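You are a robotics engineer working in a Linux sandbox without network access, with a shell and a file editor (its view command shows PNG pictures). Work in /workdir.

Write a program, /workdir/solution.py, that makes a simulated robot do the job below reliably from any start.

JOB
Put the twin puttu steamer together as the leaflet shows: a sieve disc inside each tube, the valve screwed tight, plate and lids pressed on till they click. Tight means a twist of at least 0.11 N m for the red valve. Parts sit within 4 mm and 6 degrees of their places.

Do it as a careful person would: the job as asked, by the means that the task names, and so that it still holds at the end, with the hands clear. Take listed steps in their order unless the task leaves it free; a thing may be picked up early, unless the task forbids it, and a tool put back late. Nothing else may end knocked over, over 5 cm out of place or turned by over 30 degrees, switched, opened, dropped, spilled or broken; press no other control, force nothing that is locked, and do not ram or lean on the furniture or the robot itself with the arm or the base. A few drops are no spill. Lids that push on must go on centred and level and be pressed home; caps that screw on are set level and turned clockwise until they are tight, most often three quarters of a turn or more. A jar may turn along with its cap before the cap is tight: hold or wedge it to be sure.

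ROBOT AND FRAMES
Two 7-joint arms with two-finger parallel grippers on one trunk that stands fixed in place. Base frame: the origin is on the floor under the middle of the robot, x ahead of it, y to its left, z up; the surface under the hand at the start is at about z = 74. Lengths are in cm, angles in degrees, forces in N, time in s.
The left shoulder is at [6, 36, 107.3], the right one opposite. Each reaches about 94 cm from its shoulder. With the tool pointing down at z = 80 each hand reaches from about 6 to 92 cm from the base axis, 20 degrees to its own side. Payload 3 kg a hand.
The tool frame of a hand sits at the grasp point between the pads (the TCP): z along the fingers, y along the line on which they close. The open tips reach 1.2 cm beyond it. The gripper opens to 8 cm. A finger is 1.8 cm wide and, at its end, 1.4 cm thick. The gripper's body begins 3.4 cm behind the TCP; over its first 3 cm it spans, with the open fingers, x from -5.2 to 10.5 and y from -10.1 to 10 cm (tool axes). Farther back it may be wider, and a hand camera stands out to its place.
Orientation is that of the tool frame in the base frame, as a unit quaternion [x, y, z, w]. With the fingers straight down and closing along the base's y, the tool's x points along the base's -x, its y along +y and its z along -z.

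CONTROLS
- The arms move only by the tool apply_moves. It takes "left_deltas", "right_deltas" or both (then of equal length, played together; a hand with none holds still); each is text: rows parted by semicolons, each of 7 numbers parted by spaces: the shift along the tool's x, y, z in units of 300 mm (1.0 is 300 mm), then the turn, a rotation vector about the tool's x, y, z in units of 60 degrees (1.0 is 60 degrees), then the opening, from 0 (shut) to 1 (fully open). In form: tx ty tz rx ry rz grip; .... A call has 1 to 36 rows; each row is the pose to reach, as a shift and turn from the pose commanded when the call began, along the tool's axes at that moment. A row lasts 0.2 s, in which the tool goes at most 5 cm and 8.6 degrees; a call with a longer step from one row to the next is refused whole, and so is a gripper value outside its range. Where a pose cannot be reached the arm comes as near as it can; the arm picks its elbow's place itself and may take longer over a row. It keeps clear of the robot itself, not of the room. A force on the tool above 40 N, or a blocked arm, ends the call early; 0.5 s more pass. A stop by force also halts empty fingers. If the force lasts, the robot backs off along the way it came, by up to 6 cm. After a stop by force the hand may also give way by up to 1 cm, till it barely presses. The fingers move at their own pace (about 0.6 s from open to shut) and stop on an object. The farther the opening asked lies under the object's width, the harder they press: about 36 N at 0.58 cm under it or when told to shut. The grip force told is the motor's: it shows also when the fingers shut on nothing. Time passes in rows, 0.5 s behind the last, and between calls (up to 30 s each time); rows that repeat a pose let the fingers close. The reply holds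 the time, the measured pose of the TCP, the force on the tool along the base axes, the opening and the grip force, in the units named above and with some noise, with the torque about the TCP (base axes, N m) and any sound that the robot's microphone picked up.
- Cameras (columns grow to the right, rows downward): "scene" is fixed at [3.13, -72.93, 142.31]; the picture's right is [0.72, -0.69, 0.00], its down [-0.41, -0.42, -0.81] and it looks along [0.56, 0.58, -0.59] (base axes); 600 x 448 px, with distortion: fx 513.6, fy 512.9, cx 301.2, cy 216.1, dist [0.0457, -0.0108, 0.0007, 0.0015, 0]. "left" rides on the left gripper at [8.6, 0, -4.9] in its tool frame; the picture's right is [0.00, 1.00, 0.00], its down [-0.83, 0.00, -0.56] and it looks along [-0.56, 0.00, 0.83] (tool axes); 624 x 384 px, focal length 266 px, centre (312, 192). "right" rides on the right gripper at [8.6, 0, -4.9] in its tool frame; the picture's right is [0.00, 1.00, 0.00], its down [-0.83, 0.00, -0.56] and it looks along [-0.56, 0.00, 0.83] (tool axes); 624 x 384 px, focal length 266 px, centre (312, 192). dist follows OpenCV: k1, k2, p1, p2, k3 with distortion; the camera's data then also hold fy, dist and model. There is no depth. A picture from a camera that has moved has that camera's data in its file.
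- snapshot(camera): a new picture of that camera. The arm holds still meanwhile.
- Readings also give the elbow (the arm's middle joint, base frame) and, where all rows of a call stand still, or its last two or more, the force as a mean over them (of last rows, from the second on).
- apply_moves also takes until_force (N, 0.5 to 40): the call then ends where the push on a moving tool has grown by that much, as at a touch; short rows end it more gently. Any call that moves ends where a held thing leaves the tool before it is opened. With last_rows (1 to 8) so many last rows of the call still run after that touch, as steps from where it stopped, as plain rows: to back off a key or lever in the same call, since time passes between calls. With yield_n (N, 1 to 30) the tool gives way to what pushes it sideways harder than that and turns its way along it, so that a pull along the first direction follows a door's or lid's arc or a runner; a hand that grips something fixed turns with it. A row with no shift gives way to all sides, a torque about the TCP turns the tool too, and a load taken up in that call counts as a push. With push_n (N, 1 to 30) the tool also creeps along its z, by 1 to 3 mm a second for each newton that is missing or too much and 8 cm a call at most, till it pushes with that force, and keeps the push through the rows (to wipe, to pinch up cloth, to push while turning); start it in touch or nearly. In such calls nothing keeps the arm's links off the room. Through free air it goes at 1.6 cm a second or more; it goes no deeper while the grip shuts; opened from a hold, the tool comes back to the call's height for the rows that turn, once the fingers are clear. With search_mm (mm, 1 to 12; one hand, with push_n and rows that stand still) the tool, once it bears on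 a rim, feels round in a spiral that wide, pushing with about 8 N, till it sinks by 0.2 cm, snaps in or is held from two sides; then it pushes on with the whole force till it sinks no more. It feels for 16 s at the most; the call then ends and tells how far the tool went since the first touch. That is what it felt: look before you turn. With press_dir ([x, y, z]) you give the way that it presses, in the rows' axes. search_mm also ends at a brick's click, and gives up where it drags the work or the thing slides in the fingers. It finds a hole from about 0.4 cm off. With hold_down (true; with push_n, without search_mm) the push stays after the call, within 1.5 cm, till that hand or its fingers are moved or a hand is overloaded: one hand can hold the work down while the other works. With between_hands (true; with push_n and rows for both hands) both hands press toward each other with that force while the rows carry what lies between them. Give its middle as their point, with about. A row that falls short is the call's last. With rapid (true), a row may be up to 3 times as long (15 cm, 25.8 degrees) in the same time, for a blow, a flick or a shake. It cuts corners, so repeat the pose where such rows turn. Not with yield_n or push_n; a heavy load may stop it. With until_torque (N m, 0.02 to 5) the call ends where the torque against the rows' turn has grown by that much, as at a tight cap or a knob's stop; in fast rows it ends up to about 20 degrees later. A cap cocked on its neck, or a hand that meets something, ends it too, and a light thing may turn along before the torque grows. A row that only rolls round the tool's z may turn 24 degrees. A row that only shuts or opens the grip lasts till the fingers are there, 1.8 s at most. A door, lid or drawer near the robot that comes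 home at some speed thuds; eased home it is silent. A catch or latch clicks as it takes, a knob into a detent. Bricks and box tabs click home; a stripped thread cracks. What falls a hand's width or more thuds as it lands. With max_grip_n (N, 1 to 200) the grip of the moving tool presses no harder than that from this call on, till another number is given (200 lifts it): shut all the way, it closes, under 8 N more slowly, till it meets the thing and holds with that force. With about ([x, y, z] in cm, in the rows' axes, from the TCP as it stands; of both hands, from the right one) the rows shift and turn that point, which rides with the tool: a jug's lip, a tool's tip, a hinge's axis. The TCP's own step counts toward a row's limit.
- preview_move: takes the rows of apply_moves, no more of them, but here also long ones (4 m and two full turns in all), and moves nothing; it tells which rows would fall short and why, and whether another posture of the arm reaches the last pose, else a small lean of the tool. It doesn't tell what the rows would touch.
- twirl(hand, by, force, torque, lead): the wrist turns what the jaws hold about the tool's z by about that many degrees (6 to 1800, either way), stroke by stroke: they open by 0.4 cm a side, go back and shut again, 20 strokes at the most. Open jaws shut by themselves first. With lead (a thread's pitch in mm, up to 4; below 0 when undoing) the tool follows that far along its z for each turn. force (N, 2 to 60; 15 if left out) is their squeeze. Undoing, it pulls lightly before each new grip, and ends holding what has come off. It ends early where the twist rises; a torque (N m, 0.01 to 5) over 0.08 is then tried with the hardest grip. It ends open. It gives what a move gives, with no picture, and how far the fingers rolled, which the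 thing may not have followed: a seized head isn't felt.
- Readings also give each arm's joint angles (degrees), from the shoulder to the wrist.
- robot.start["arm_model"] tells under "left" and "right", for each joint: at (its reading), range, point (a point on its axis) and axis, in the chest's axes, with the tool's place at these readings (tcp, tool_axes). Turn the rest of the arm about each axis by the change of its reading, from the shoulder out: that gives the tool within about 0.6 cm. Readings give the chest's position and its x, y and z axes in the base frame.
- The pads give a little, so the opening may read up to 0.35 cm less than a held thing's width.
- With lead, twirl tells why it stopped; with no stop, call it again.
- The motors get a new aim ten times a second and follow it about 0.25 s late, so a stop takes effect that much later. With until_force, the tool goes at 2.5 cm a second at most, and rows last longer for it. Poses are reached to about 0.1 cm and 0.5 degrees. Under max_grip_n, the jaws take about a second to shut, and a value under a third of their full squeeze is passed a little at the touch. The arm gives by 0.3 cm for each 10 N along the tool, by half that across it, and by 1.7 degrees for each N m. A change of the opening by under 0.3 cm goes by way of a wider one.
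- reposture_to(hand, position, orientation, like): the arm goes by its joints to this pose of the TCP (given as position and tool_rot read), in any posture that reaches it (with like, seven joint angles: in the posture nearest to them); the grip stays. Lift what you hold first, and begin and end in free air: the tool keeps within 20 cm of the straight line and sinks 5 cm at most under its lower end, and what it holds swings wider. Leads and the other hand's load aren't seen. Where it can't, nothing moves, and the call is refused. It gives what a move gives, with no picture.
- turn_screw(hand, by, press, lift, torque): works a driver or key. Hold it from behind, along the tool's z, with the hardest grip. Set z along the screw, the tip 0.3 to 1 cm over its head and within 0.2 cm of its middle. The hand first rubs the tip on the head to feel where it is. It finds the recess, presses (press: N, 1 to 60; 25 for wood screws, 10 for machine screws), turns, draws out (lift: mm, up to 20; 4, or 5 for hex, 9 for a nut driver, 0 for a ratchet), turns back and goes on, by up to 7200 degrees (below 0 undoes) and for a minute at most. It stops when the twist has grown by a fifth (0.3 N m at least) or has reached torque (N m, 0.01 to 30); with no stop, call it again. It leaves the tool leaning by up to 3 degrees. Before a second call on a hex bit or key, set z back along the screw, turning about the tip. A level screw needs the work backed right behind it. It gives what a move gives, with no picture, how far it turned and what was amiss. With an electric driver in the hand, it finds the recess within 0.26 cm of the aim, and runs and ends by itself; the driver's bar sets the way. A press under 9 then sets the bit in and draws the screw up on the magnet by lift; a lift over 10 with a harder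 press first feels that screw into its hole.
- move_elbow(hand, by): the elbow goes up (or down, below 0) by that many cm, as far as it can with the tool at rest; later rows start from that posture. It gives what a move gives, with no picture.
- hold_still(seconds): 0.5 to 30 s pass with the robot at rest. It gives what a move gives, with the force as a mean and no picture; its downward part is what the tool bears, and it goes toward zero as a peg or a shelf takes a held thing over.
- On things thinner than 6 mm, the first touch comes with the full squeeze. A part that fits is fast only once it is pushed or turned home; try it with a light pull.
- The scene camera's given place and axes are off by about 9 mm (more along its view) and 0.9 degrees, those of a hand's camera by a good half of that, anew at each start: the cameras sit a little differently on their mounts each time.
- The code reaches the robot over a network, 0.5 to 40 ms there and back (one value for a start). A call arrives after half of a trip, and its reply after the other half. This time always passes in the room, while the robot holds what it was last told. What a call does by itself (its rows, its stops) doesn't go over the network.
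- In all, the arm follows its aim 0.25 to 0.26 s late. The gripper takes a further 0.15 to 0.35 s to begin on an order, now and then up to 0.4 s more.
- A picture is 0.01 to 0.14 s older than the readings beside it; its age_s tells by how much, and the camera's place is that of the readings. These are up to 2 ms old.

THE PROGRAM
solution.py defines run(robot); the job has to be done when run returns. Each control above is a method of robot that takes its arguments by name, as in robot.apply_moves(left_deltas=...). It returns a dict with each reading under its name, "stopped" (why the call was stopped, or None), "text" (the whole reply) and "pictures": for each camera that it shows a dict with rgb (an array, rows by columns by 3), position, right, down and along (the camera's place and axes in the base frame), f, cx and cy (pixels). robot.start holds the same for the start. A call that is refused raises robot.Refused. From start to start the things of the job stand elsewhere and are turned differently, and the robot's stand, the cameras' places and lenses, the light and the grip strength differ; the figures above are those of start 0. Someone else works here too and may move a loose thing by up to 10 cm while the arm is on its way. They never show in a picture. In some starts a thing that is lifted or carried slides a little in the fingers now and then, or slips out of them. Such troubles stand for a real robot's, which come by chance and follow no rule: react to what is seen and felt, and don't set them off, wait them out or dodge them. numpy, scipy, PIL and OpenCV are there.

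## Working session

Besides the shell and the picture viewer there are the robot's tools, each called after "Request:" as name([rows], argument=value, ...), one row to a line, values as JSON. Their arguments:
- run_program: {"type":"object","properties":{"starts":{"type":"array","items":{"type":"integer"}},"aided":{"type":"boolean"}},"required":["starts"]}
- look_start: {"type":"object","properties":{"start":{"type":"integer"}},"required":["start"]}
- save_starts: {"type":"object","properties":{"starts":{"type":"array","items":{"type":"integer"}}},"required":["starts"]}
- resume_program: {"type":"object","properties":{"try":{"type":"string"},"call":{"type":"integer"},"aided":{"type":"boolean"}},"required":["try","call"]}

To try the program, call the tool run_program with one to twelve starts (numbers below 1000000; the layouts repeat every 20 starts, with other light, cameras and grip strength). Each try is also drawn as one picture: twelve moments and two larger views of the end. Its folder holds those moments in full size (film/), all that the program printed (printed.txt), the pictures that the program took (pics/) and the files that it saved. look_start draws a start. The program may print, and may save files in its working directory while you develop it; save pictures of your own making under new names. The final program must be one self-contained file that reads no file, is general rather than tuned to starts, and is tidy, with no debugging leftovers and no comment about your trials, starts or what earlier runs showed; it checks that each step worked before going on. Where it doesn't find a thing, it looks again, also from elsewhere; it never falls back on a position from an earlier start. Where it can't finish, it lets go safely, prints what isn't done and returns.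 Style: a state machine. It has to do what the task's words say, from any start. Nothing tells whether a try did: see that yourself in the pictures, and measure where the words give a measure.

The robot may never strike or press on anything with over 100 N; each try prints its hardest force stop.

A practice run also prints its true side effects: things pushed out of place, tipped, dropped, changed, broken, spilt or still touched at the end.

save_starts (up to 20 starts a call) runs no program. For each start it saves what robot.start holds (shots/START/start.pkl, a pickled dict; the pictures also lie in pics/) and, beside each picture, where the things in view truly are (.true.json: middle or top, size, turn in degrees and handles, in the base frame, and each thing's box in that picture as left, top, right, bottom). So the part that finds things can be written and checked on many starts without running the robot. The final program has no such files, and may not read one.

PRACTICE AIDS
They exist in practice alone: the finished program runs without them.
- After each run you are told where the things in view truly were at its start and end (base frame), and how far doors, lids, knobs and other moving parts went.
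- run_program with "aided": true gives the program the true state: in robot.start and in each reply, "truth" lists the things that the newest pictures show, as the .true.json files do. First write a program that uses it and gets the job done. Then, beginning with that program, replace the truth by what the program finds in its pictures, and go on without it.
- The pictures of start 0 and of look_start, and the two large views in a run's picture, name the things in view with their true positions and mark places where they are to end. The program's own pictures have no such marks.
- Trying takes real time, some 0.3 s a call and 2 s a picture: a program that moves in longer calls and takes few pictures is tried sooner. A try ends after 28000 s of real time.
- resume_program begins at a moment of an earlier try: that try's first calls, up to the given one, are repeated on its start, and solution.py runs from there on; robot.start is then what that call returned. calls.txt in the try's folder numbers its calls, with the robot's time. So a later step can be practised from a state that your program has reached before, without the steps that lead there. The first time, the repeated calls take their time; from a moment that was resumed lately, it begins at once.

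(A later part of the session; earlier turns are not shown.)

View /workdir/view/scenes0.png

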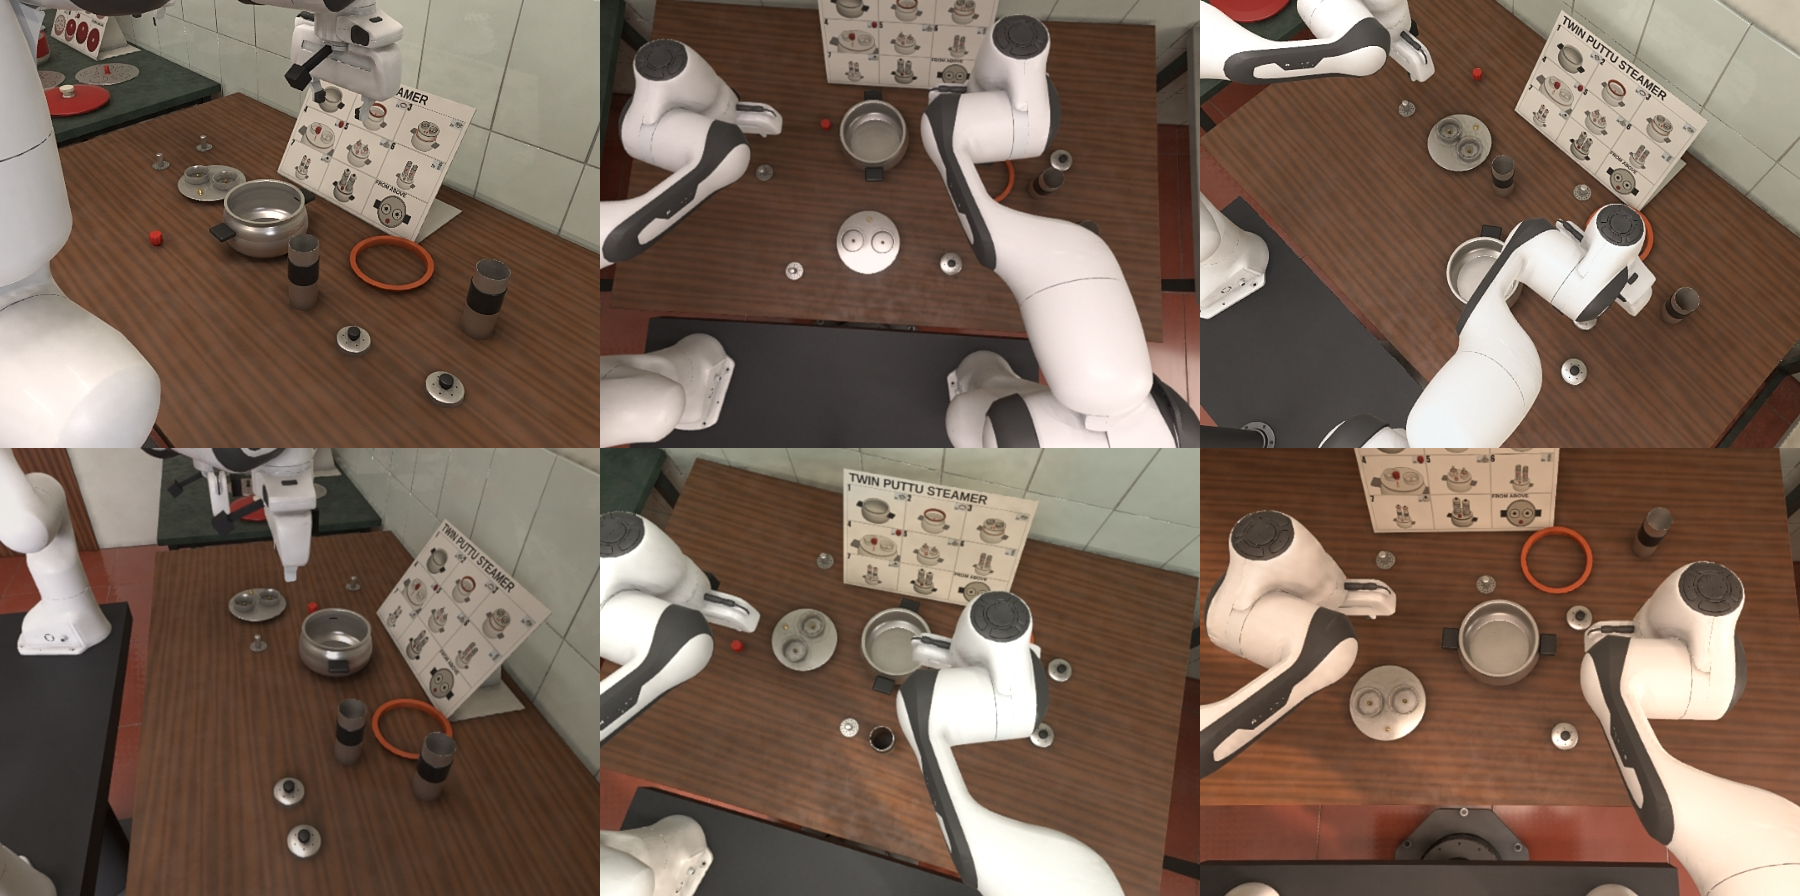

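View /workdir/view/scenes1.png

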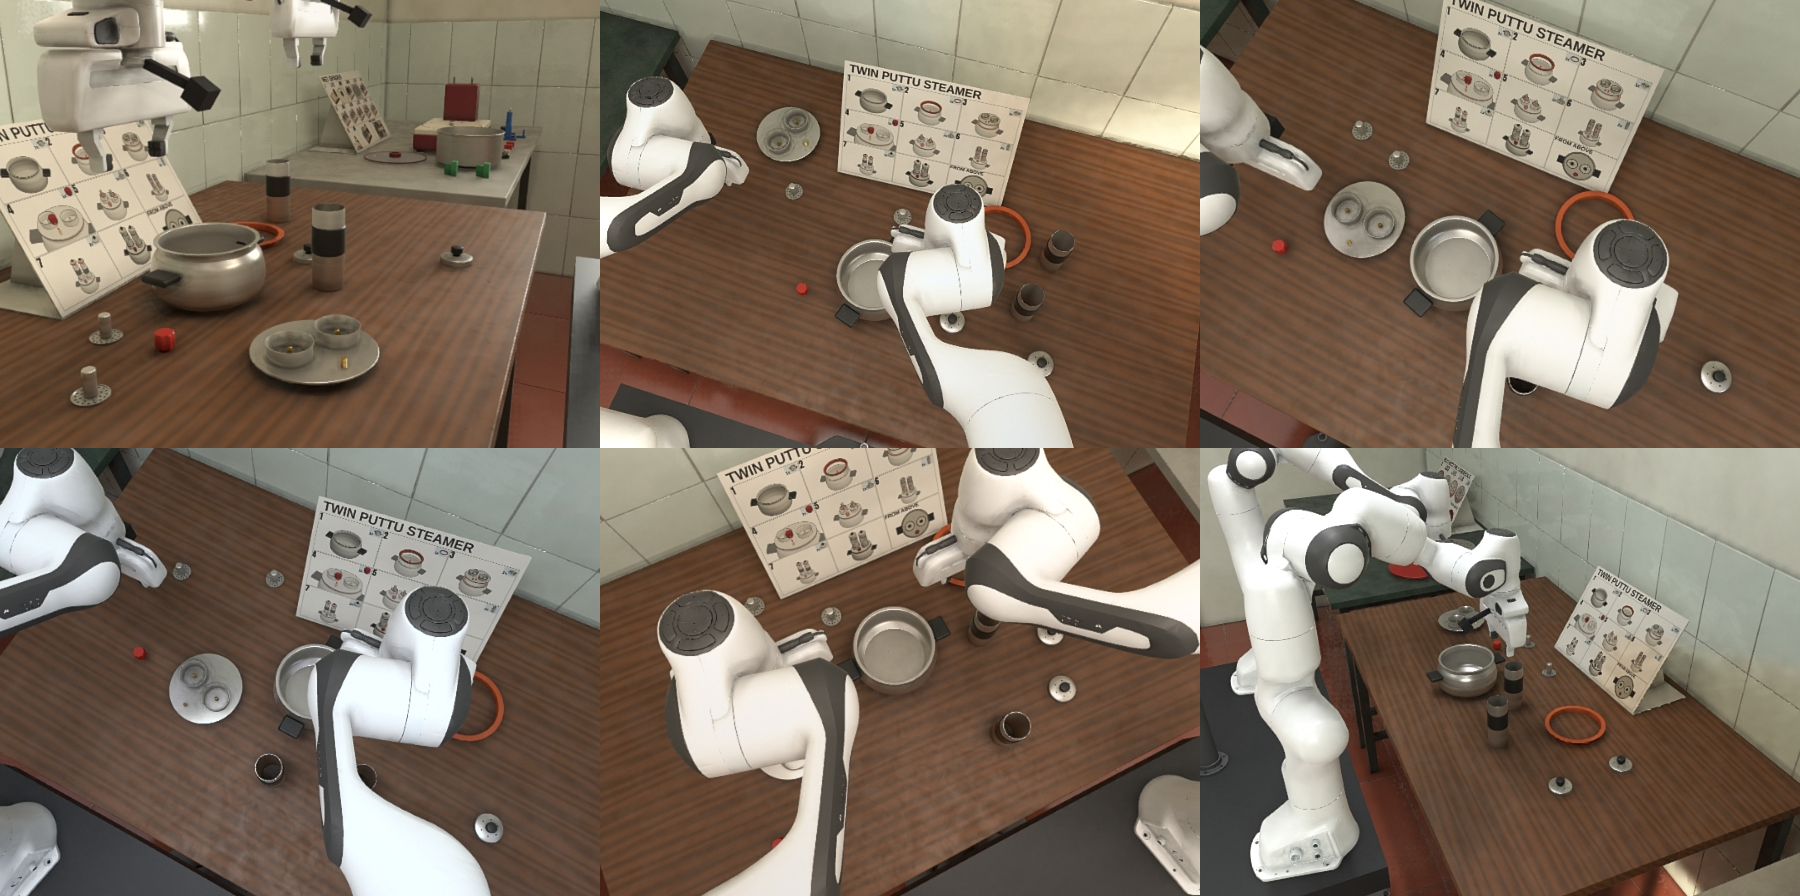

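View /workdir/view/scenes2.png

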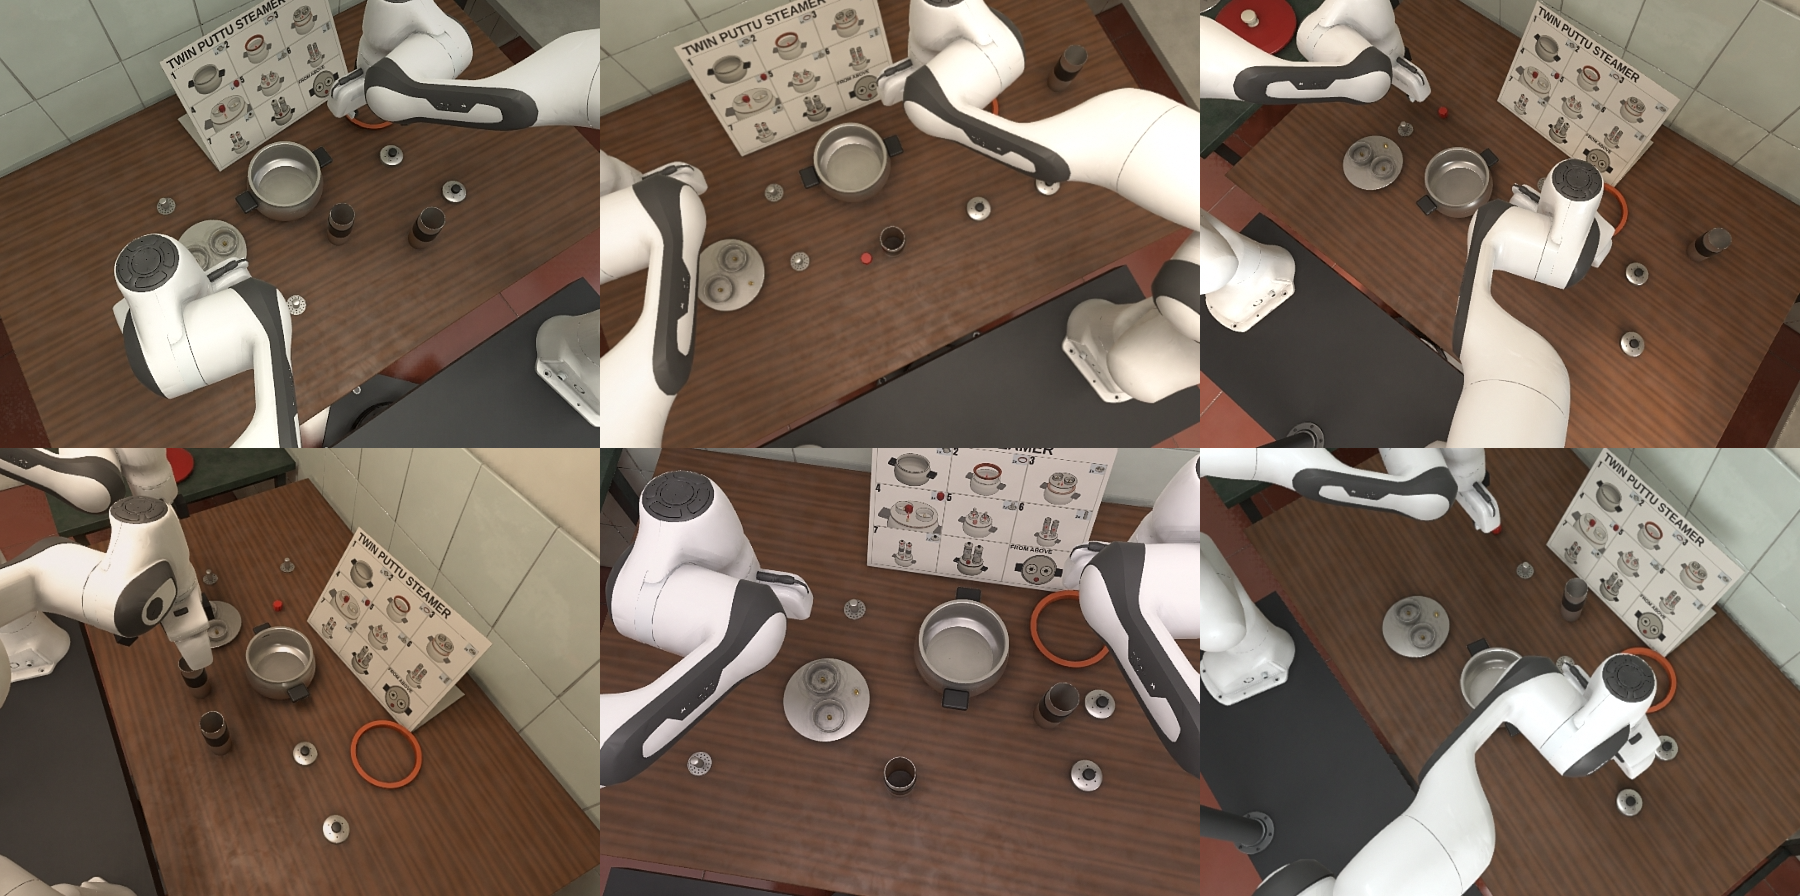

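```bash
cd /workdir; mkdir -p dev; cat > dev/lib0.py <<'EOF'
import numpy as np, cv2, math, pickle, time, os
from scipy.spatial.transform import Rotation as Rot

def down(yaw=0.0):
    """Fingers down; yaw 0 = camera toward the robot."""
    return Rot.from_euler('z', yaw, degrees=True).as_matrix() @ np.diag([-1.0, 1.0, -1.0])

def rotv(v):
    return Rot.from_rotvec(np.radians(np.asarray(v, float))).as_matrix()

class Arm:
    def __init__(s, bot, name):
        s.bot, s.name = bot, name
        s.grip = 1.0
    @property
    def p(s): return np.array(s.bot.last[s.name + '_position'], float)
    @property
    def R(s): return Rot.from_quat(s.bot.last[s.name + '_tool_rot']).as_matrix()
    @property
    def F(s): return np.array(s.bot.last[s.name + '_contact_force'], float)
    @property
    def T(s): return np.array(s.bot.last[s.name + '_torque'], float)
    @property
    def w(s): return s.bot.last[s.name + '_gripper_width']
    @property
    def q(s): return s.bot.last[s.name + '_joint angles']
    def rows(s, rows, **kw):
        txt = '; '.join(' '.join('%.5f' % v for v in r) for r in rows)
        r = s.bot.robot.apply_moves(**{s.name + '_deltas': txt}, **kw)
        s.bot.last = r
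        if s.bot.verbose: print('   ', s.name, len(rows), kw, '->', s.p, 'F', s.F, 'T', s.T, 'w', s.w, 'stop', r['stopped'], {k: v for k, v in r.items() if not k.startswith(('left', 'right', 'chest', 'text', 'pictures', 'truth', 'stopped'))})
        return r
    def move(s, p=None, R=None, step=4.0, astep=7.5, grip=None, hold=0, **kw):
        if grip is not None: s.grip = grip
        p = s.p if p is None else np.asarray(p, float)
        R = s.R if R is None else R
        while True:
            d = s.R.T @ (p - s.p); rv = Rot.from_matrix(s.R.T @ R).as_rotvec(degrees=True)
            n = max(1, int(math.ceil(max(np.linalg.norm(d) / step, np.linalg.norm(rv) / astep))))
            m = min(n, 36 - hold)
            rows = [list(d * k / n / 30) + list(rv * k / n / 60) + [s.grip] for k in range(1, m + 1)]
            if m == n: rows += [rows[-1]] * hold
            r = s.rows(rows, **kw)
            if m == n or r['stopped']: return r
    def rel(s, d, **kw):
        if 'grip' in kw: s.grip = kw.pop('grip')
        step = kw.pop('step', 4.0); hold = kw.pop('hold', 0)
        d = s.R.T @ np.asarray(d, float)
        n = max(1, int(math.ceil(np.linalg.norm(d) / step)))
        rows = [list(d * k / n / 30) + [0, 0, 0, s.grip] for k in range(1, n + 1)]
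        return s.rows(rows + [rows[-1]] * hold, **kw)
    def setgrip(s, g, **kw):
        s.grip = g
        return s.rows([[0] * 6 + [g]] * 3, **kw)
    def snap(s):
        return s.bot.snap(s.name)

class Bot:
    def __init__(s, robot):
        s.robot = robot; s.last = robot.start; s.verbose = True
        s.L, s.Rr = Arm(s, 'left'), Arm(s, 'right')
    def snap(s, cam):
        r = s.robot.snapshot(camera=cam)
        if cam + '_position' in r or 'left_position' in r: s.last = r
        return r['pictures'][cam]
EOF
cat > dev/e1.py <<'EOF'
def run(robot):
    b = Bot(robot)
    print(os.getcwd(), os.listdir('.'))
    print(robot.start.get('truth'))
    a = b.Rr
    n = np.array([-0.87, 0, 0.5]); up = np.array([0.5, 0, 0.87])
    R = rotv([0, -26, 0]) @ down(0)
    c0 = np.array([84.5, -6.3, 87.3])
    def look(c, dist):
        cam = c + n * dist
        p = cam - R @ np.array([8.6, 0, -4.9])
        r = a.move(p, R)
        print(r['text']); print(r.keys())
        a.snap()
    look(c0 + up*3, 26)
    for u in (8, 1.5, -4):
        for y in (12, 0, -12):
            look(c0 + up * u + [0, y, 0], 17)
EOF
cat > mk.sh <<'EOF'
#!/bin/bash
cd /workdir; cat "$@" > solution.py
EOF
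chmod +x mk.sh; ./mk.sh dev/lib0.py dev/e1.py
```

```text
(no output)
```

Request:
run_program(starts=[0], aided=true)

```text
start 0: the program ran to its end; ended at 16 s after 20 calls; force stops 0; side effects: none; picture: runs/002_start0/film.png
truly, at the start (base frame, cm): puttu pot middle [57.9, -3.6, 78.7], turned 176.0 degrees; orange gasket middle [69.8, -27.9, 74.8], turned -90.0 degrees; sieve disc middle [71.7, 38.9, 75.8], turned -94.0 degrees; puttu tube middle [50.4, -22.9, 80.7], turned -106.0 degrees; sieve disc middle [57.6, 38.2, 75.8], turned 147.0 degrees; puttu tube middle [67.6, -48.1, 80.7], turned -107.0 degrees; socket plate middle [61.4, 20.7, 75.8], turned -63.0 degrees; red valve middle [39.7, 10.1, 75.3], turned 168.0 degrees; tube lid middle [49.6, -35.8, 75.5], turned 179.0 degrees; tube lid middle [52.7, -51.5, 75.5], turned 128.0 degrees; leaflet middle [87.0, -6.3, 87.3], turned -90.0 degrees
truly, at the end (base frame, cm): puttu pot middle [57.9, -3.6, 78.7], turned 176.0 degrees; orange gasket middle [69.8, -27.9, 74.8], turned -90.0 degrees; sieve disc middle [71.7, 38.9, 75.8], turned -94.0 degrees; puttu tube middle [50.4, -22.9, 80.7], turned -106.0 degrees; sieve disc middle [57.6, 38.2, 75.8], turned 147.0 degrees; puttu tube middle [67.6, -48.1, 80.7], turned -107.0 degrees; socket plate middle [61.4, 20.7, 75.8], turned -63.0 degrees; red valve middle [39.7, 10.1, 75.3], turned 168.0 degrees; tube lid middle [49.6, -35.8, 75.5], turned 179.0 degrees; tube lid middle [52.7, -51.5, 75.5], turned 128.0 degrees; leaflet middle [87.0, -6.3, 87.3], turned -90.0 degrees

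left_contact_force: [0.1, 0.0, -0.6]
left_torque: [0.0, -0.02, 0.0]
left_gripper_width: 7.99
left_gripper_force: 0.0
left_joint angles: [2.4, -5.9, -0.4, 117.8, 0.0, 68.1, 2.0]
left_elbow: [10.95, 35.77, 139.74]
right_position: [77.53, -6.03, 91.75]
right_tool_rot: [0.0, 0.974, 0.005, 0.226]
right_contact_force: [-1.5, 1.9, -0.4]
right_torque: [-0.1, -0.02, 0.0]
right_gripper_width: 8.0
right_gripper_force: 0.0
right_joint angles: [27.9, 40.6, -5.5, 90.4, -14.6, 25.7, 36.2]
right_elbow: [30.15, -24.22, 125.82]
right joints allow a turn about the tool's z of: [120.0, -270.0]
chest position: [-0.02, 0.03, 107.31]
chest axes: [[1.0, -0.0001, 0.0001], [0.0001, 1.0, -0.0003], [-0.0001, 0.0003, 1.0]]
dict_keys(['stopped', 'text', 'time', 'left_position', 'left_tool_rot', 'left_contact_force', 'left_torque', 'left_gripper_width', 'left_gripper_force', 'left_joint angles', 'left_elbow', 'right_position', 'right_tool_rot', 'right_contact_force', 'right_torque', 'right_gripper_width', 'right_gripper_force', 'right_joint angles', 'right_elbow', "right joints allow a turn about the tool's z of", 'chest position', 'chest axes', 'truth', 'pictures'])
    right 4 {} -> [ 77.37 -18.44  91.56] F [-0.2 -0.3  0.4] T [ 0.    0.01 -0.04] w 8.0 stop None {'time': 15.5}
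time: 15.5
left_position: [58.47, 34.16, 112.18]
left_tool_rot: [0.0, 1.0, 0.0, 0.0]
left_contact_force: [0.1, -0.6, 0.4]
left_torque: [-0.02, 0.04, -0.02]
left_gripper_width: 7.99
left_gripper_force: 0.1
left_joint angles: [2.4, -5.9, -0.4, 117.8, 0.0, 68.1, 2.0]
left_elbow: [10.95, 35.77, 139.74]
right_position: [77.37, -18.44, 91.56]
right_tool_rot: [0.0, 0.975, 0.002, 0.222]
right_contact_force: [-0.2, -0.3, 0.4]
right_torque: [0.0, 0.01, -0.04]
right_gripper_width: 8.0
right_gripper_force: 0.0
right_joint angles: [16.8, 34.0, -3.4, 102.5, -12.5, 19.0, 25.2]
right_elbow: [29.63, -29.36, 129.03]
right joints allow a turn about the tool's z of: [140.0, -260.0]
chest position: [-0.01, 0.03, 107.31]
chest axes: [[1.0, 0.0, 0.0], [0.0, 1.0, -0.0002], [0.0, 0.0002, 1.0]]
dict_keys(['stopped', 'text', 'time', 'left_position', 'left_tool_rot', 'left_contact_force', 'left_torque', 'left_gripper_width', 'left_gripper_force', 'left_joint angles', 'left_elbow', 'right_position', 'right_tool_rot', 'right_contact_force', 'right_torque', 'right_gripper_width', 'right_gripper_force', 'right_joint angles', 'right_elbow', "right joints allow a turn about the tool's z of", 'chest position', 'chest axes', 'truth', 'pictures'])
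```

```bash
cd /workdir; ls runs/002_start0 runs/002_start0/pics; head -c 1500 runs/002_start0/printed.txt; echo; cat runs/002_start0/calls.txt | cut -c1-200 | head; python3 -c "
import glob,numpy as np
from PIL import Image
fs=sorted(glob.glob('runs/002_start0/pics/*right.png'))
print(fs)
ims=[np.array(Image.open(f).rotate(180)) for f in fs[-9:]]
Image.fromarray(np.vstack([np.hstack(ims[i:i+3]) for i in (0,3,6)])).save('view/leaf.png')
Image.open(fs[-10]).rotate(180).resize((1872,1152),Image.LANCZOS).save('view/leaf0.png')
"
```

```text
runs/002_start0:
calls.txt
film
film.png
pics
printed.txt
solution.py

runs/002_start0/pics:
000_left.json
000_left.png
000_right.json
000_right.png
000_scene.json
000_scene.png
002_right.json
002_right.png
004_right.json
004_right.png
006_right.json
006_right.png
009_right.json
009_right.png
011_right.json
011_right.png
013_right.json
013_right.png
015_right.json
015_right.png
018_right.json
018_right.png
020_right.json
020_right.png
022_right.json
022_right.png
/workdir/runs/002_start0 ['.link', 'solution.py', 'printed.txt', 'pics']
[{'name': 'puttu pot', 'centre': [57.9, -3.6, 78.7], 'size': [24.4, 18.0, 9.5], 'yaw': 176.0, 'tilt': 0, 'foot_top_z': [74.0, 83.5]}, {'name': 'orange gasket', 'centre': [69.8, -27.9, 74.8], 'size': [16.4, 16.4, 1.5], 'yaw': -90.0, 'tilt': 0, 'foot_top_z': [74.0, 75.5]}, {'name': 'sieve disc', 'centre': [71.7, 38.9, 75.8], 'size': [4.4, 4.4, 3.6], 'yaw': -94.0, 'tilt': 0, 'foot_top_z': [74.0, 77.6]}, {'name': 'puttu tube', 'centre': [50.4, -22.9, 80.7], 'size': [5.5, 5.5, 13.5], 'yaw': -106.0, 'tilt': 0, 'foot_top_z': [74.0, 87.5]}, {'name': 'sieve disc', 'centre': [57.6, 38.2, 75.8], 'size': [4.4, 4.4, 3.6], 'yaw': 147.0, 'tilt': 0, 'foot_top_z': [74.0, 77.6]}, {'name': 'puttu tube', 'centre': [67.6, -48.1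, 80.7], 'size': [5.5, 5.5, 13.5], 'yaw': -107.0, 'tilt': 0, 'foot_top_z': [74.0, 87.5]}, {'name': 'socket plate', 'centre': [61.4, 20.7, 75.8], 'size': [16.4, 16.4, 3.6], 'yaw': -63.0, 'tilt': 0, 'foot_top_z': [74.0, 77.6]}, {'name': 'red valve', 'centre': [39.7, 10.1, 75.3], 'size': [2.6, 2.6, 2.6], 'yaw': 168.0, 'tilt': 0, 'foot_top_z': [74.0, 76.6]}, {'name': 'tube lid', 'centre': [49.6, -35.8, 75.5], 'size': [6.0, 6.0, 3.1], 'yaw': 179.0, 'tilt': 0, 'foot_top_z': [74.0, 77.1]}, {'name': 'tube lid', 'centre': [52.7, -51.5, 75.5], 'size': [6.0, 6.0, 3.1], 'yaw': 128.0, 'tilt': 0, 'foot_top_z': [74.0, 77.1]}, {'name': 'leaflet', 'centre': [87.0, -6.3, 87.3], 'size': [42.0, 19.3, 26.5], 'yaw': -90.0, 
1 1.6 s apply_moves
2 1.6 s snapshot
3 3.4 s apply_moves
4 3.4 s snapshot
5 4.8 s apply_moves
6 4.8 s snapshot
7 6.2 s apply_moves
8 6.2 s snapshot
9 8.1 s apply_moves
10 8.2 s snapshot
['runs/002_start0/pics/000_right.png', 'runs/002_start0/pics/002_right.png', 'runs/002_start0/pics/004_right.png', 'runs/002_start0/pics/006_right.png', 'runs/002_start0/pics/009_right.png', 'runs/002_start0/pics/011_right.png', 'runs/002_start0/pics/013_right.png', 'runs/002_start0/pics/015_right.png', 'runs/002_start0/pics/018_right.png', 'runs/002_start0/pics/020_right.png', 'runs/002_start0/pics/022_right.png']
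```

View /workdir/view/leaf.png

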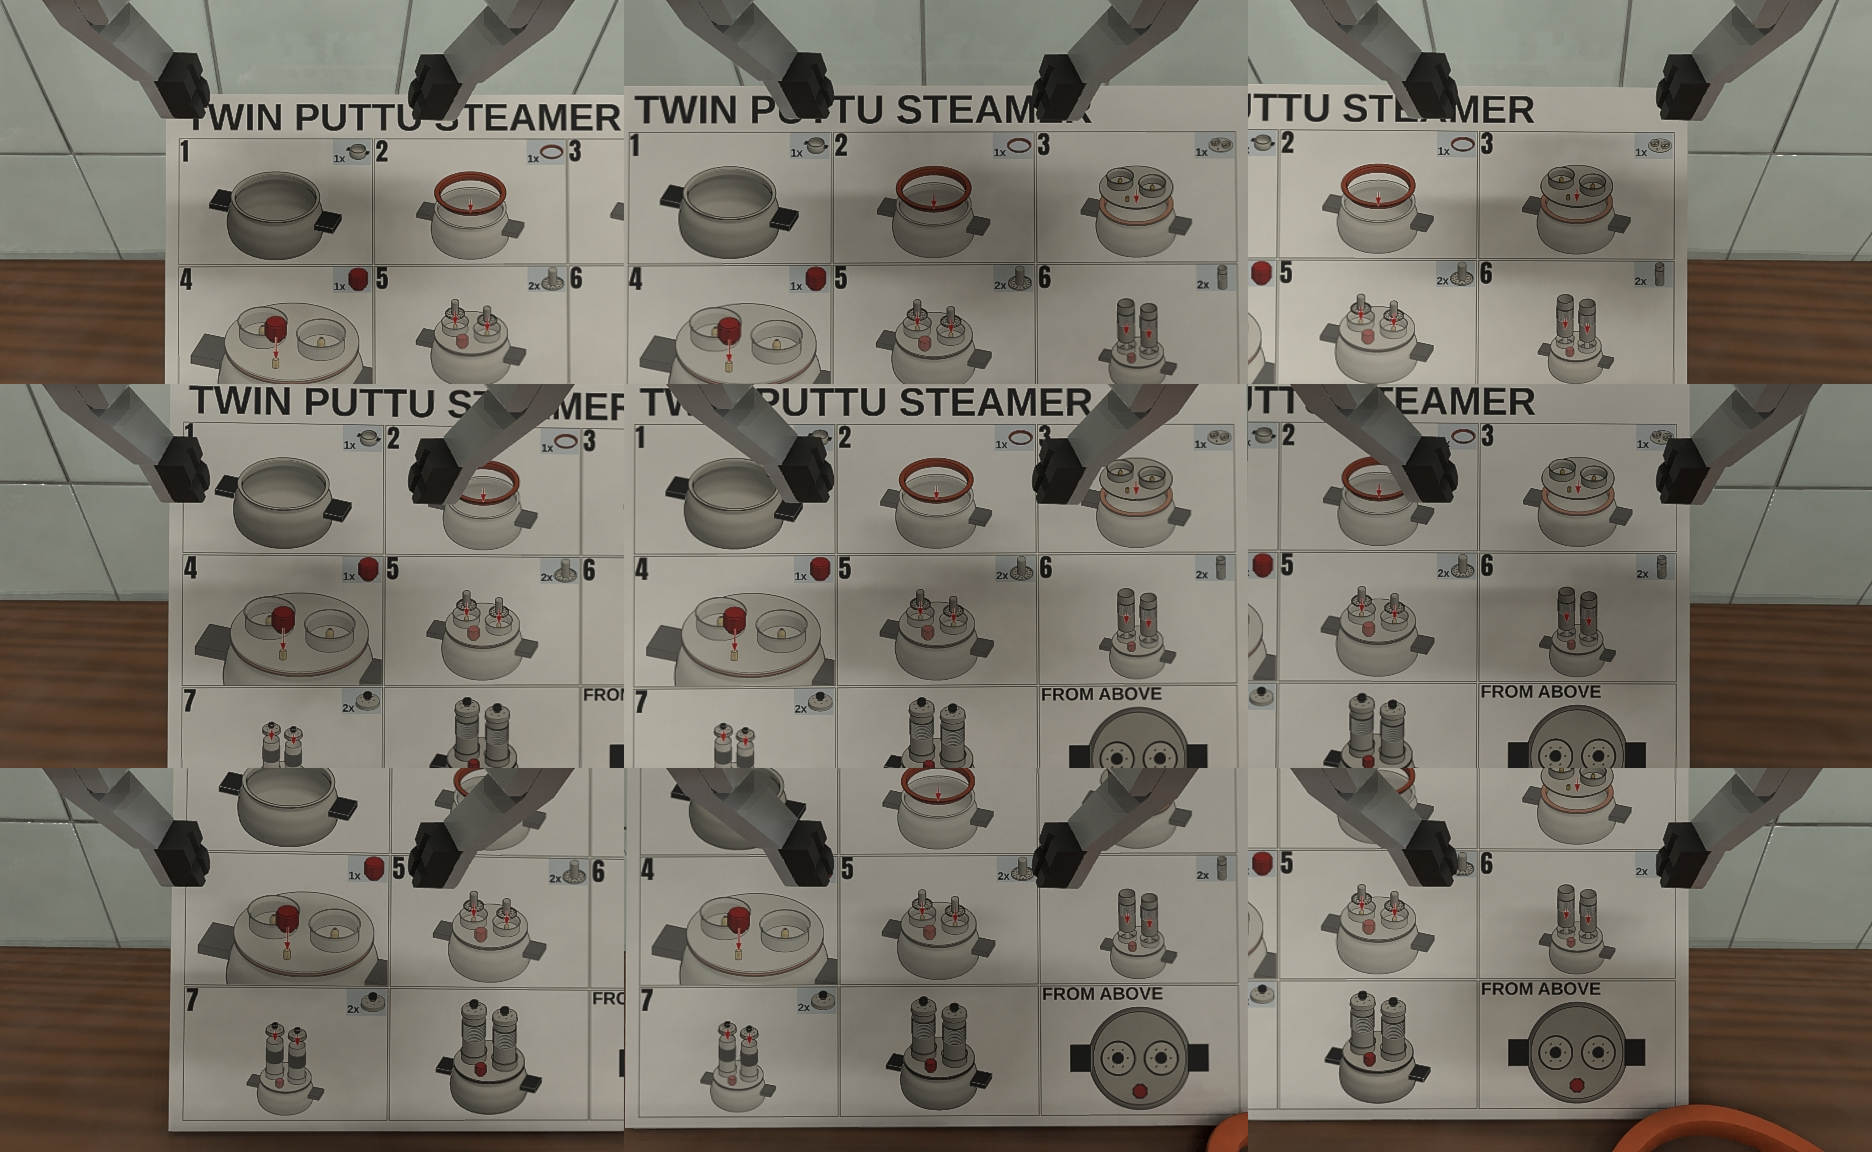

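View /workdir/runs/002_start0/film.png

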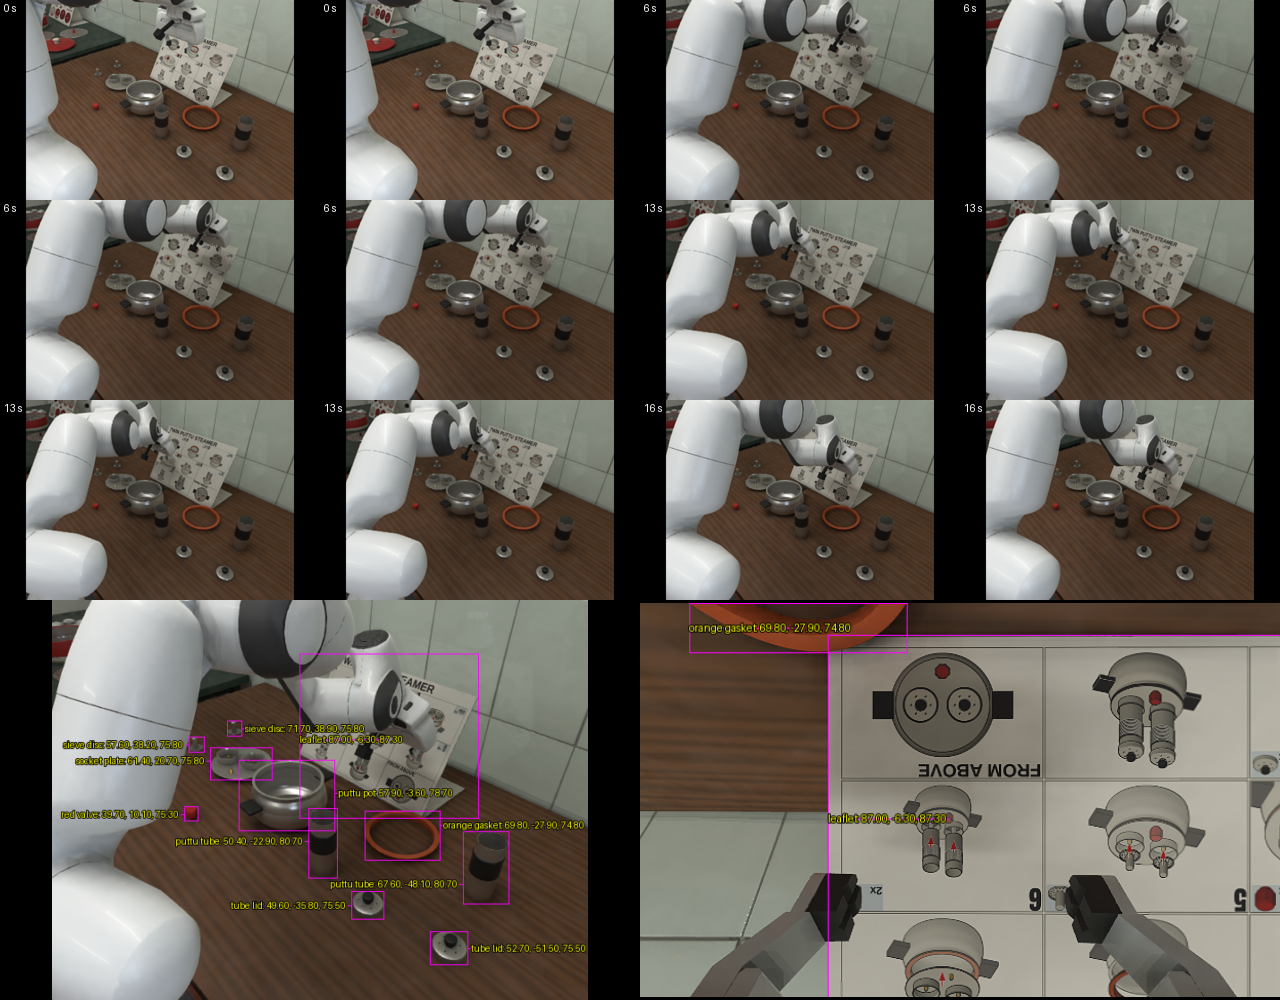

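```bash
cd /workdir; cat > dev/e2.py <<'EOF'
def run(robot):
    b = Bot(robot); b.verbose=False
    T = {}
    for t in robot.start['truth']: T.setdefault(t['name'], []).append(t)
    def look(a, c, dist, tilt, yaw=0):
        R = rotv([0,0,yaw]) @ rotv([0, tilt, 0]) @ down(0)
        n = R @ np.array([-0.5619, 0, 0.8272])
        cam = np.array(c) - n * dist
        p = cam - R @ np.array([8.6, 0, -4.9])
        a.move([a.p[0], a.p[1], max(a.p[2], 98)])
        a.move([p[0], p[1], max(p[2], 98)], R)
        a.move(p, R, hold=1)
        a.snap()
        print(a.name, c, a.p)
    L, Rr = b.L, b.Rr
    Rr.move([55,-35,105])
    look(L, T['socket plate'][0]['centre'], 17, 34)
    look(L, T['socket plate'][0]['centre'], 16, 0)
    look(L, T['sieve disc'][1]['centre'], 14, 34)
    look(L, T['sieve disc'][1]['centre'], 12, -10)
    look(L, T['red valve'][0]['centre'], 13, 34)
    look(L, T['red valve'][0]['centre'], 12, -5)
    L.move([45,30,105], down(0))
    look(Rr, T['puttu pot'][0]['centre'], 22, 34)
    look(Rr, T['puttu pot'][0]['centre'], 24, 0)
    look(Rr, T['orange gasket'][0]['centre'], 22, 34)
    look(Rr, T['puttu tube'][1]['centre'], 20, 34)
    look(Rr, T['puttu tube'][1]['centre'], 21, 0)
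    look(Rr, T['tube lid'][1]['centre'], 12, -10)
EOF
./mk.sh dev/lib0.py dev/e2.py
cat > dev/mont.py <<'EOF'
import sys,glob,numpy as np
from PIL import Image, ImageDraw
# usage: mont.py run out cols scale [crop x0,y0,x1,y1 or -] names...
run,out,cols,scale,crop=sys.argv[1:6]; cols=int(cols); scale=float(scale)
d=glob.glob(f'/workdir/runs/{run}*')[0]
names=sys.argv[6:]
fs=[f for n in names for f in sorted(glob.glob(f'{d}/pics/{n}*.png'))] if names else [f for f in sorted(glob.glob(f'{d}/pics/*.png')) if '/000_' not in f]
ims=[]
for f in fs:
    im=Image.open(f).convert('RGB')
    if crop!='-': im=im.crop([int(v) for v in crop.split(',')])
    im=im.resize((int(im.width*scale),int(im.height*scale)),Image.BICUBIC)
    ImageDraw.Draw(im).text((2,2),f.split('/')[-1][:-4],fill=(255,255,0))
    ims.append(im)
W=max(i.width for i in ims);H=max(i.height for i in ims)
o=Image.new('RGB',(W*cols,H*((len(ims)+cols-1)//cols)))
for k,i in enumerate(ims): o.paste(i,(W*(k%cols),H*(k//cols)))
o.save(f'/workdir/view/{out}.png'); print(len(ims),o.size)
EOF
```

```text
(no output)
```

Request:
run_program(starts=[0], aided=true)

```text
start 0: the program ran to its end; ended at 57 s after 50 calls; force stops 0; side effects: none; picture: runs/003_start0/film.png
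truly, at the start (base frame, cm): puttu pot middle [57.9, -3.6, 78.7], turned 176.0 degrees; orange gasket middle [69.8, -27.9, 74.8], turned -90.0 degrees; sieve disc middle [71.7, 38.9, 75.8], turned -94.0 degrees; puttu tube middle [50.4, -22.9, 80.7], turned -106.0 degrees; sieve disc middle [57.6, 38.2, 75.8], turned 147.0 degrees; puttu tube middle [67.6, -48.1, 80.7], turned -107.0 degrees; socket plate middle [61.4, 20.7, 75.8], turned -63.0 degrees; red valve middle [39.7, 10.1, 75.3], turned 168.0 degrees; tube lid middle [49.6, -35.8, 75.5], turned 179.0 degrees; tube lid middle [52.7, -51.5, 75.5], turned 128.0 degrees; leaflet middle [87.0, -6.3, 87.3], turned -90.0 degrees
truly, at the end (base frame, cm): puttu pot middle [57.9, -3.6, 78.7], turned 176.0 degrees; orange gasket middle [69.8, -27.9, 74.8], turned -90.0 degrees; sieve disc middle [71.7, 38.9, 75.8], turned -94.0 degrees; puttu tube middle [50.4, -22.9, 80.7], turned -106.0 degrees; sieve disc middle [57.6, 38.2, 75.8], turned 147.0 degrees; puttu tube middle [67.6, -48.1, 80.7], turned -107.0 degrees; socket plate middle [61.4, 20.7, 75.8], turned -63.0 degrees; red valve middle [39.7, 10.1, 75.3], turned 168.0 degrees; tube lid middle [49.6, -35.8, 75.5], turned 179.0 degrees; tube lid middle [52.7, -51.5, 75.5], turned 128.0 degrees
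left [61.4, 20.7, 75.8] [65.5  20.59 83.69]
left [61.4, 20.7, 75.8] [60.98 20.54 84.17]
left [57.6, 38.2, 75.8] [62.02 38.12 80.73]
left [57.6, 38.2, 75.8] [58.55 38.28 81.02]
left [39.7, 10.1, 75.3] [44.23 10.23 79.26]
left [39.7, 10.1, 75.3] [41.15 10.41 80.56]
right [57.9, -3.6, 78.7] [62.05 -3.71 91.67]
right [57.9, -3.6, 78.7] [52.95 -3.73 93.86]
right [69.8, -27.9, 74.8] [ 73.21 -27.    93.44]
right [67.6, -48.1, 80.7] [ 72.09 -48.16  91.7 ]
right [67.6, -48.1, 80.7] [ 64.29 -48.23  93.31]
right [52.7, -51.5, 75.5] [ 53.74 -51.03  80.79]
```

```bash
cd /workdir; ls runs; python3 dev/mont.py 003 m 4 1.25 132,12,492,372
```

```text
002_start0
003_start0
12 (1800, 1350)
```

View /workdir/view/m.png

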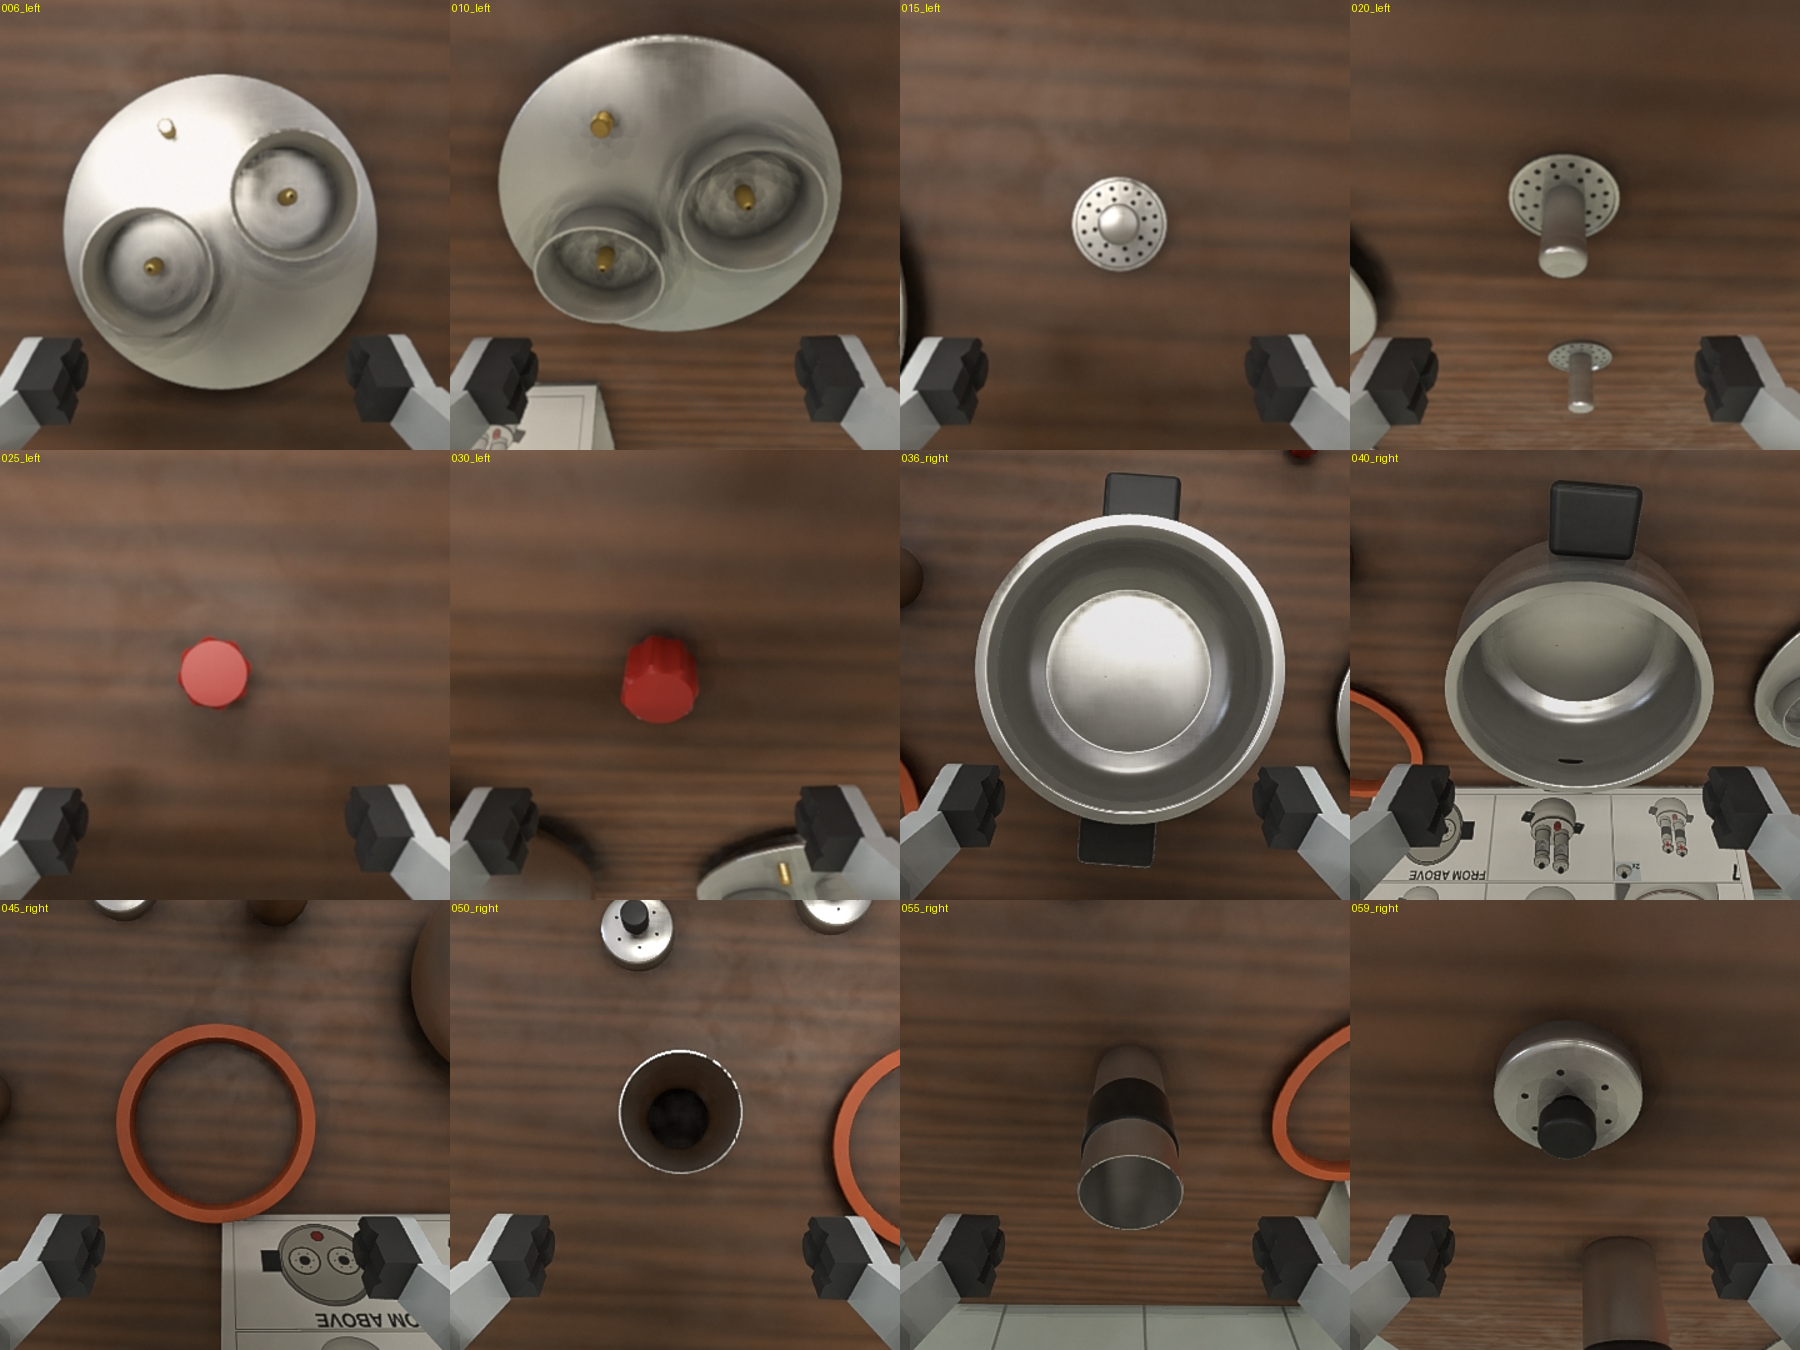

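```bash
cd /workdir; cat > dev/e3.py <<'EOF'
def run(robot):
    b = Bot(robot); b.verbose=False
    T = {}
    for t in robot.start['truth']: T.setdefault(t['name'], []).append(t)
    L, Rr = b.L, b.Rr
    def goto(a,p,R,**k):
        a.move(p,R,**k); a.move(p,R,hold=1)
        print(a.name,'goto',np.round(p,2),a.p,a.q)
    def show(a, v, p, yaw, g, name, dist=15, ctr=(0,0,0)):
        s = 1 if a is L else -1
        p=np.array(p,float)
        a.move([p[0],p[1],98], down(yaw), grip=g)
        goto(a,p+[0,0,3],down(yaw)); goto(a,p,down(yaw))
        F0=robot.hold_still(seconds=1)[a.name+'_contact_force']
        r=a.setgrip(0); print(name,'width',a.w, r[a.name+'_gripper_force'])
        a.snap()
        a.move([p[0],p[1],98])
        a.snap()
        r=robot.hold_still(seconds=2); print('weight',r[a.name+'_contact_force'],r[a.name+'_torque'],F0, [t for t in r['truth'] if t['name']==name])
        H=np.array([52,s*10,103.])
        R0=down(0)
        goto(a,H,R0)
        Rv = rotv([0,0,s*90]) @ rotv([0,-56,0]) @ down(0)
        n = Rv @ np.array([-0.5619, 0, 0.8272])
        c = H + R0@np.array(ctr)
        pv = c - n*dist - Rv @ np.array([8.6,0,-4.9])
        v.move(pv-n*15+[0,0,3],Rv); goto(v,pv,Rv); v.snap()
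        R1=rotv([-s*40,0,0])@R0
        goto(a,c-R1@np.array(ctr),R1); v.snap()
        goto(a,H,R0)
        v.move(pv-n*15+[0,0,3],Rv)
        a.move([p[0],p[1],100], down(yaw))
        goto(a,p+[0,0,1],down(yaw)); a.rel([0,0,-1.5],until_force=3,step=.5)
        a.setgrip(g); a.move([p[0],p[1],100])
    Rr.move([50,-35,108])
    c=np.array(T['socket plate'][0]['centre']); y=T['socket plate'][0]['yaw']
    u=np.array([np.cos(np.radians(y)),np.sin(np.radians(y)),0]); w=np.array([-u[1],u[0],0])
    c=T['sieve disc'][1]['centre']; show(L,Rr,[c[0],c[1],76.8],0,.6,'sieve disc',13,(0,0,2))
    c=T['red valve'][0]['centre']; show(L,Rr,[c[0],c[1],76.2],0,.6,'red valve',13,(0,0,2))
    c=np.array(T['socket plate'][0]['centre'])
    q=c-u*3.7; show(L,Rr,[q[0],q[1],77.2],y,1,'socket plate',21,(-3.7,0,2))
    L.move([50,35,108],down(0))
    Rr.move([50,-35,108],down(0))
    c=T['tube lid'][1]['centre']; show(Rr,L,[c[0],c[1],76.8],0,.6,'tube lid',14,(0,0,2))
    c=T['puttu tube'][1]['centre']; show(Rr,L,[c[0],c[1],85.5],0,1,'puttu tube',17,(0,0,6))
    c=T['orange gasket'][0]['centre']; show(Rr,L,[c[0],c[1]-7.55,75.9],0,.5,'orange gasket',28,(0,7.5,1))
EOF
./mk.sh dev/lib0.py dev/e3.py
```

```text
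(no output)
```

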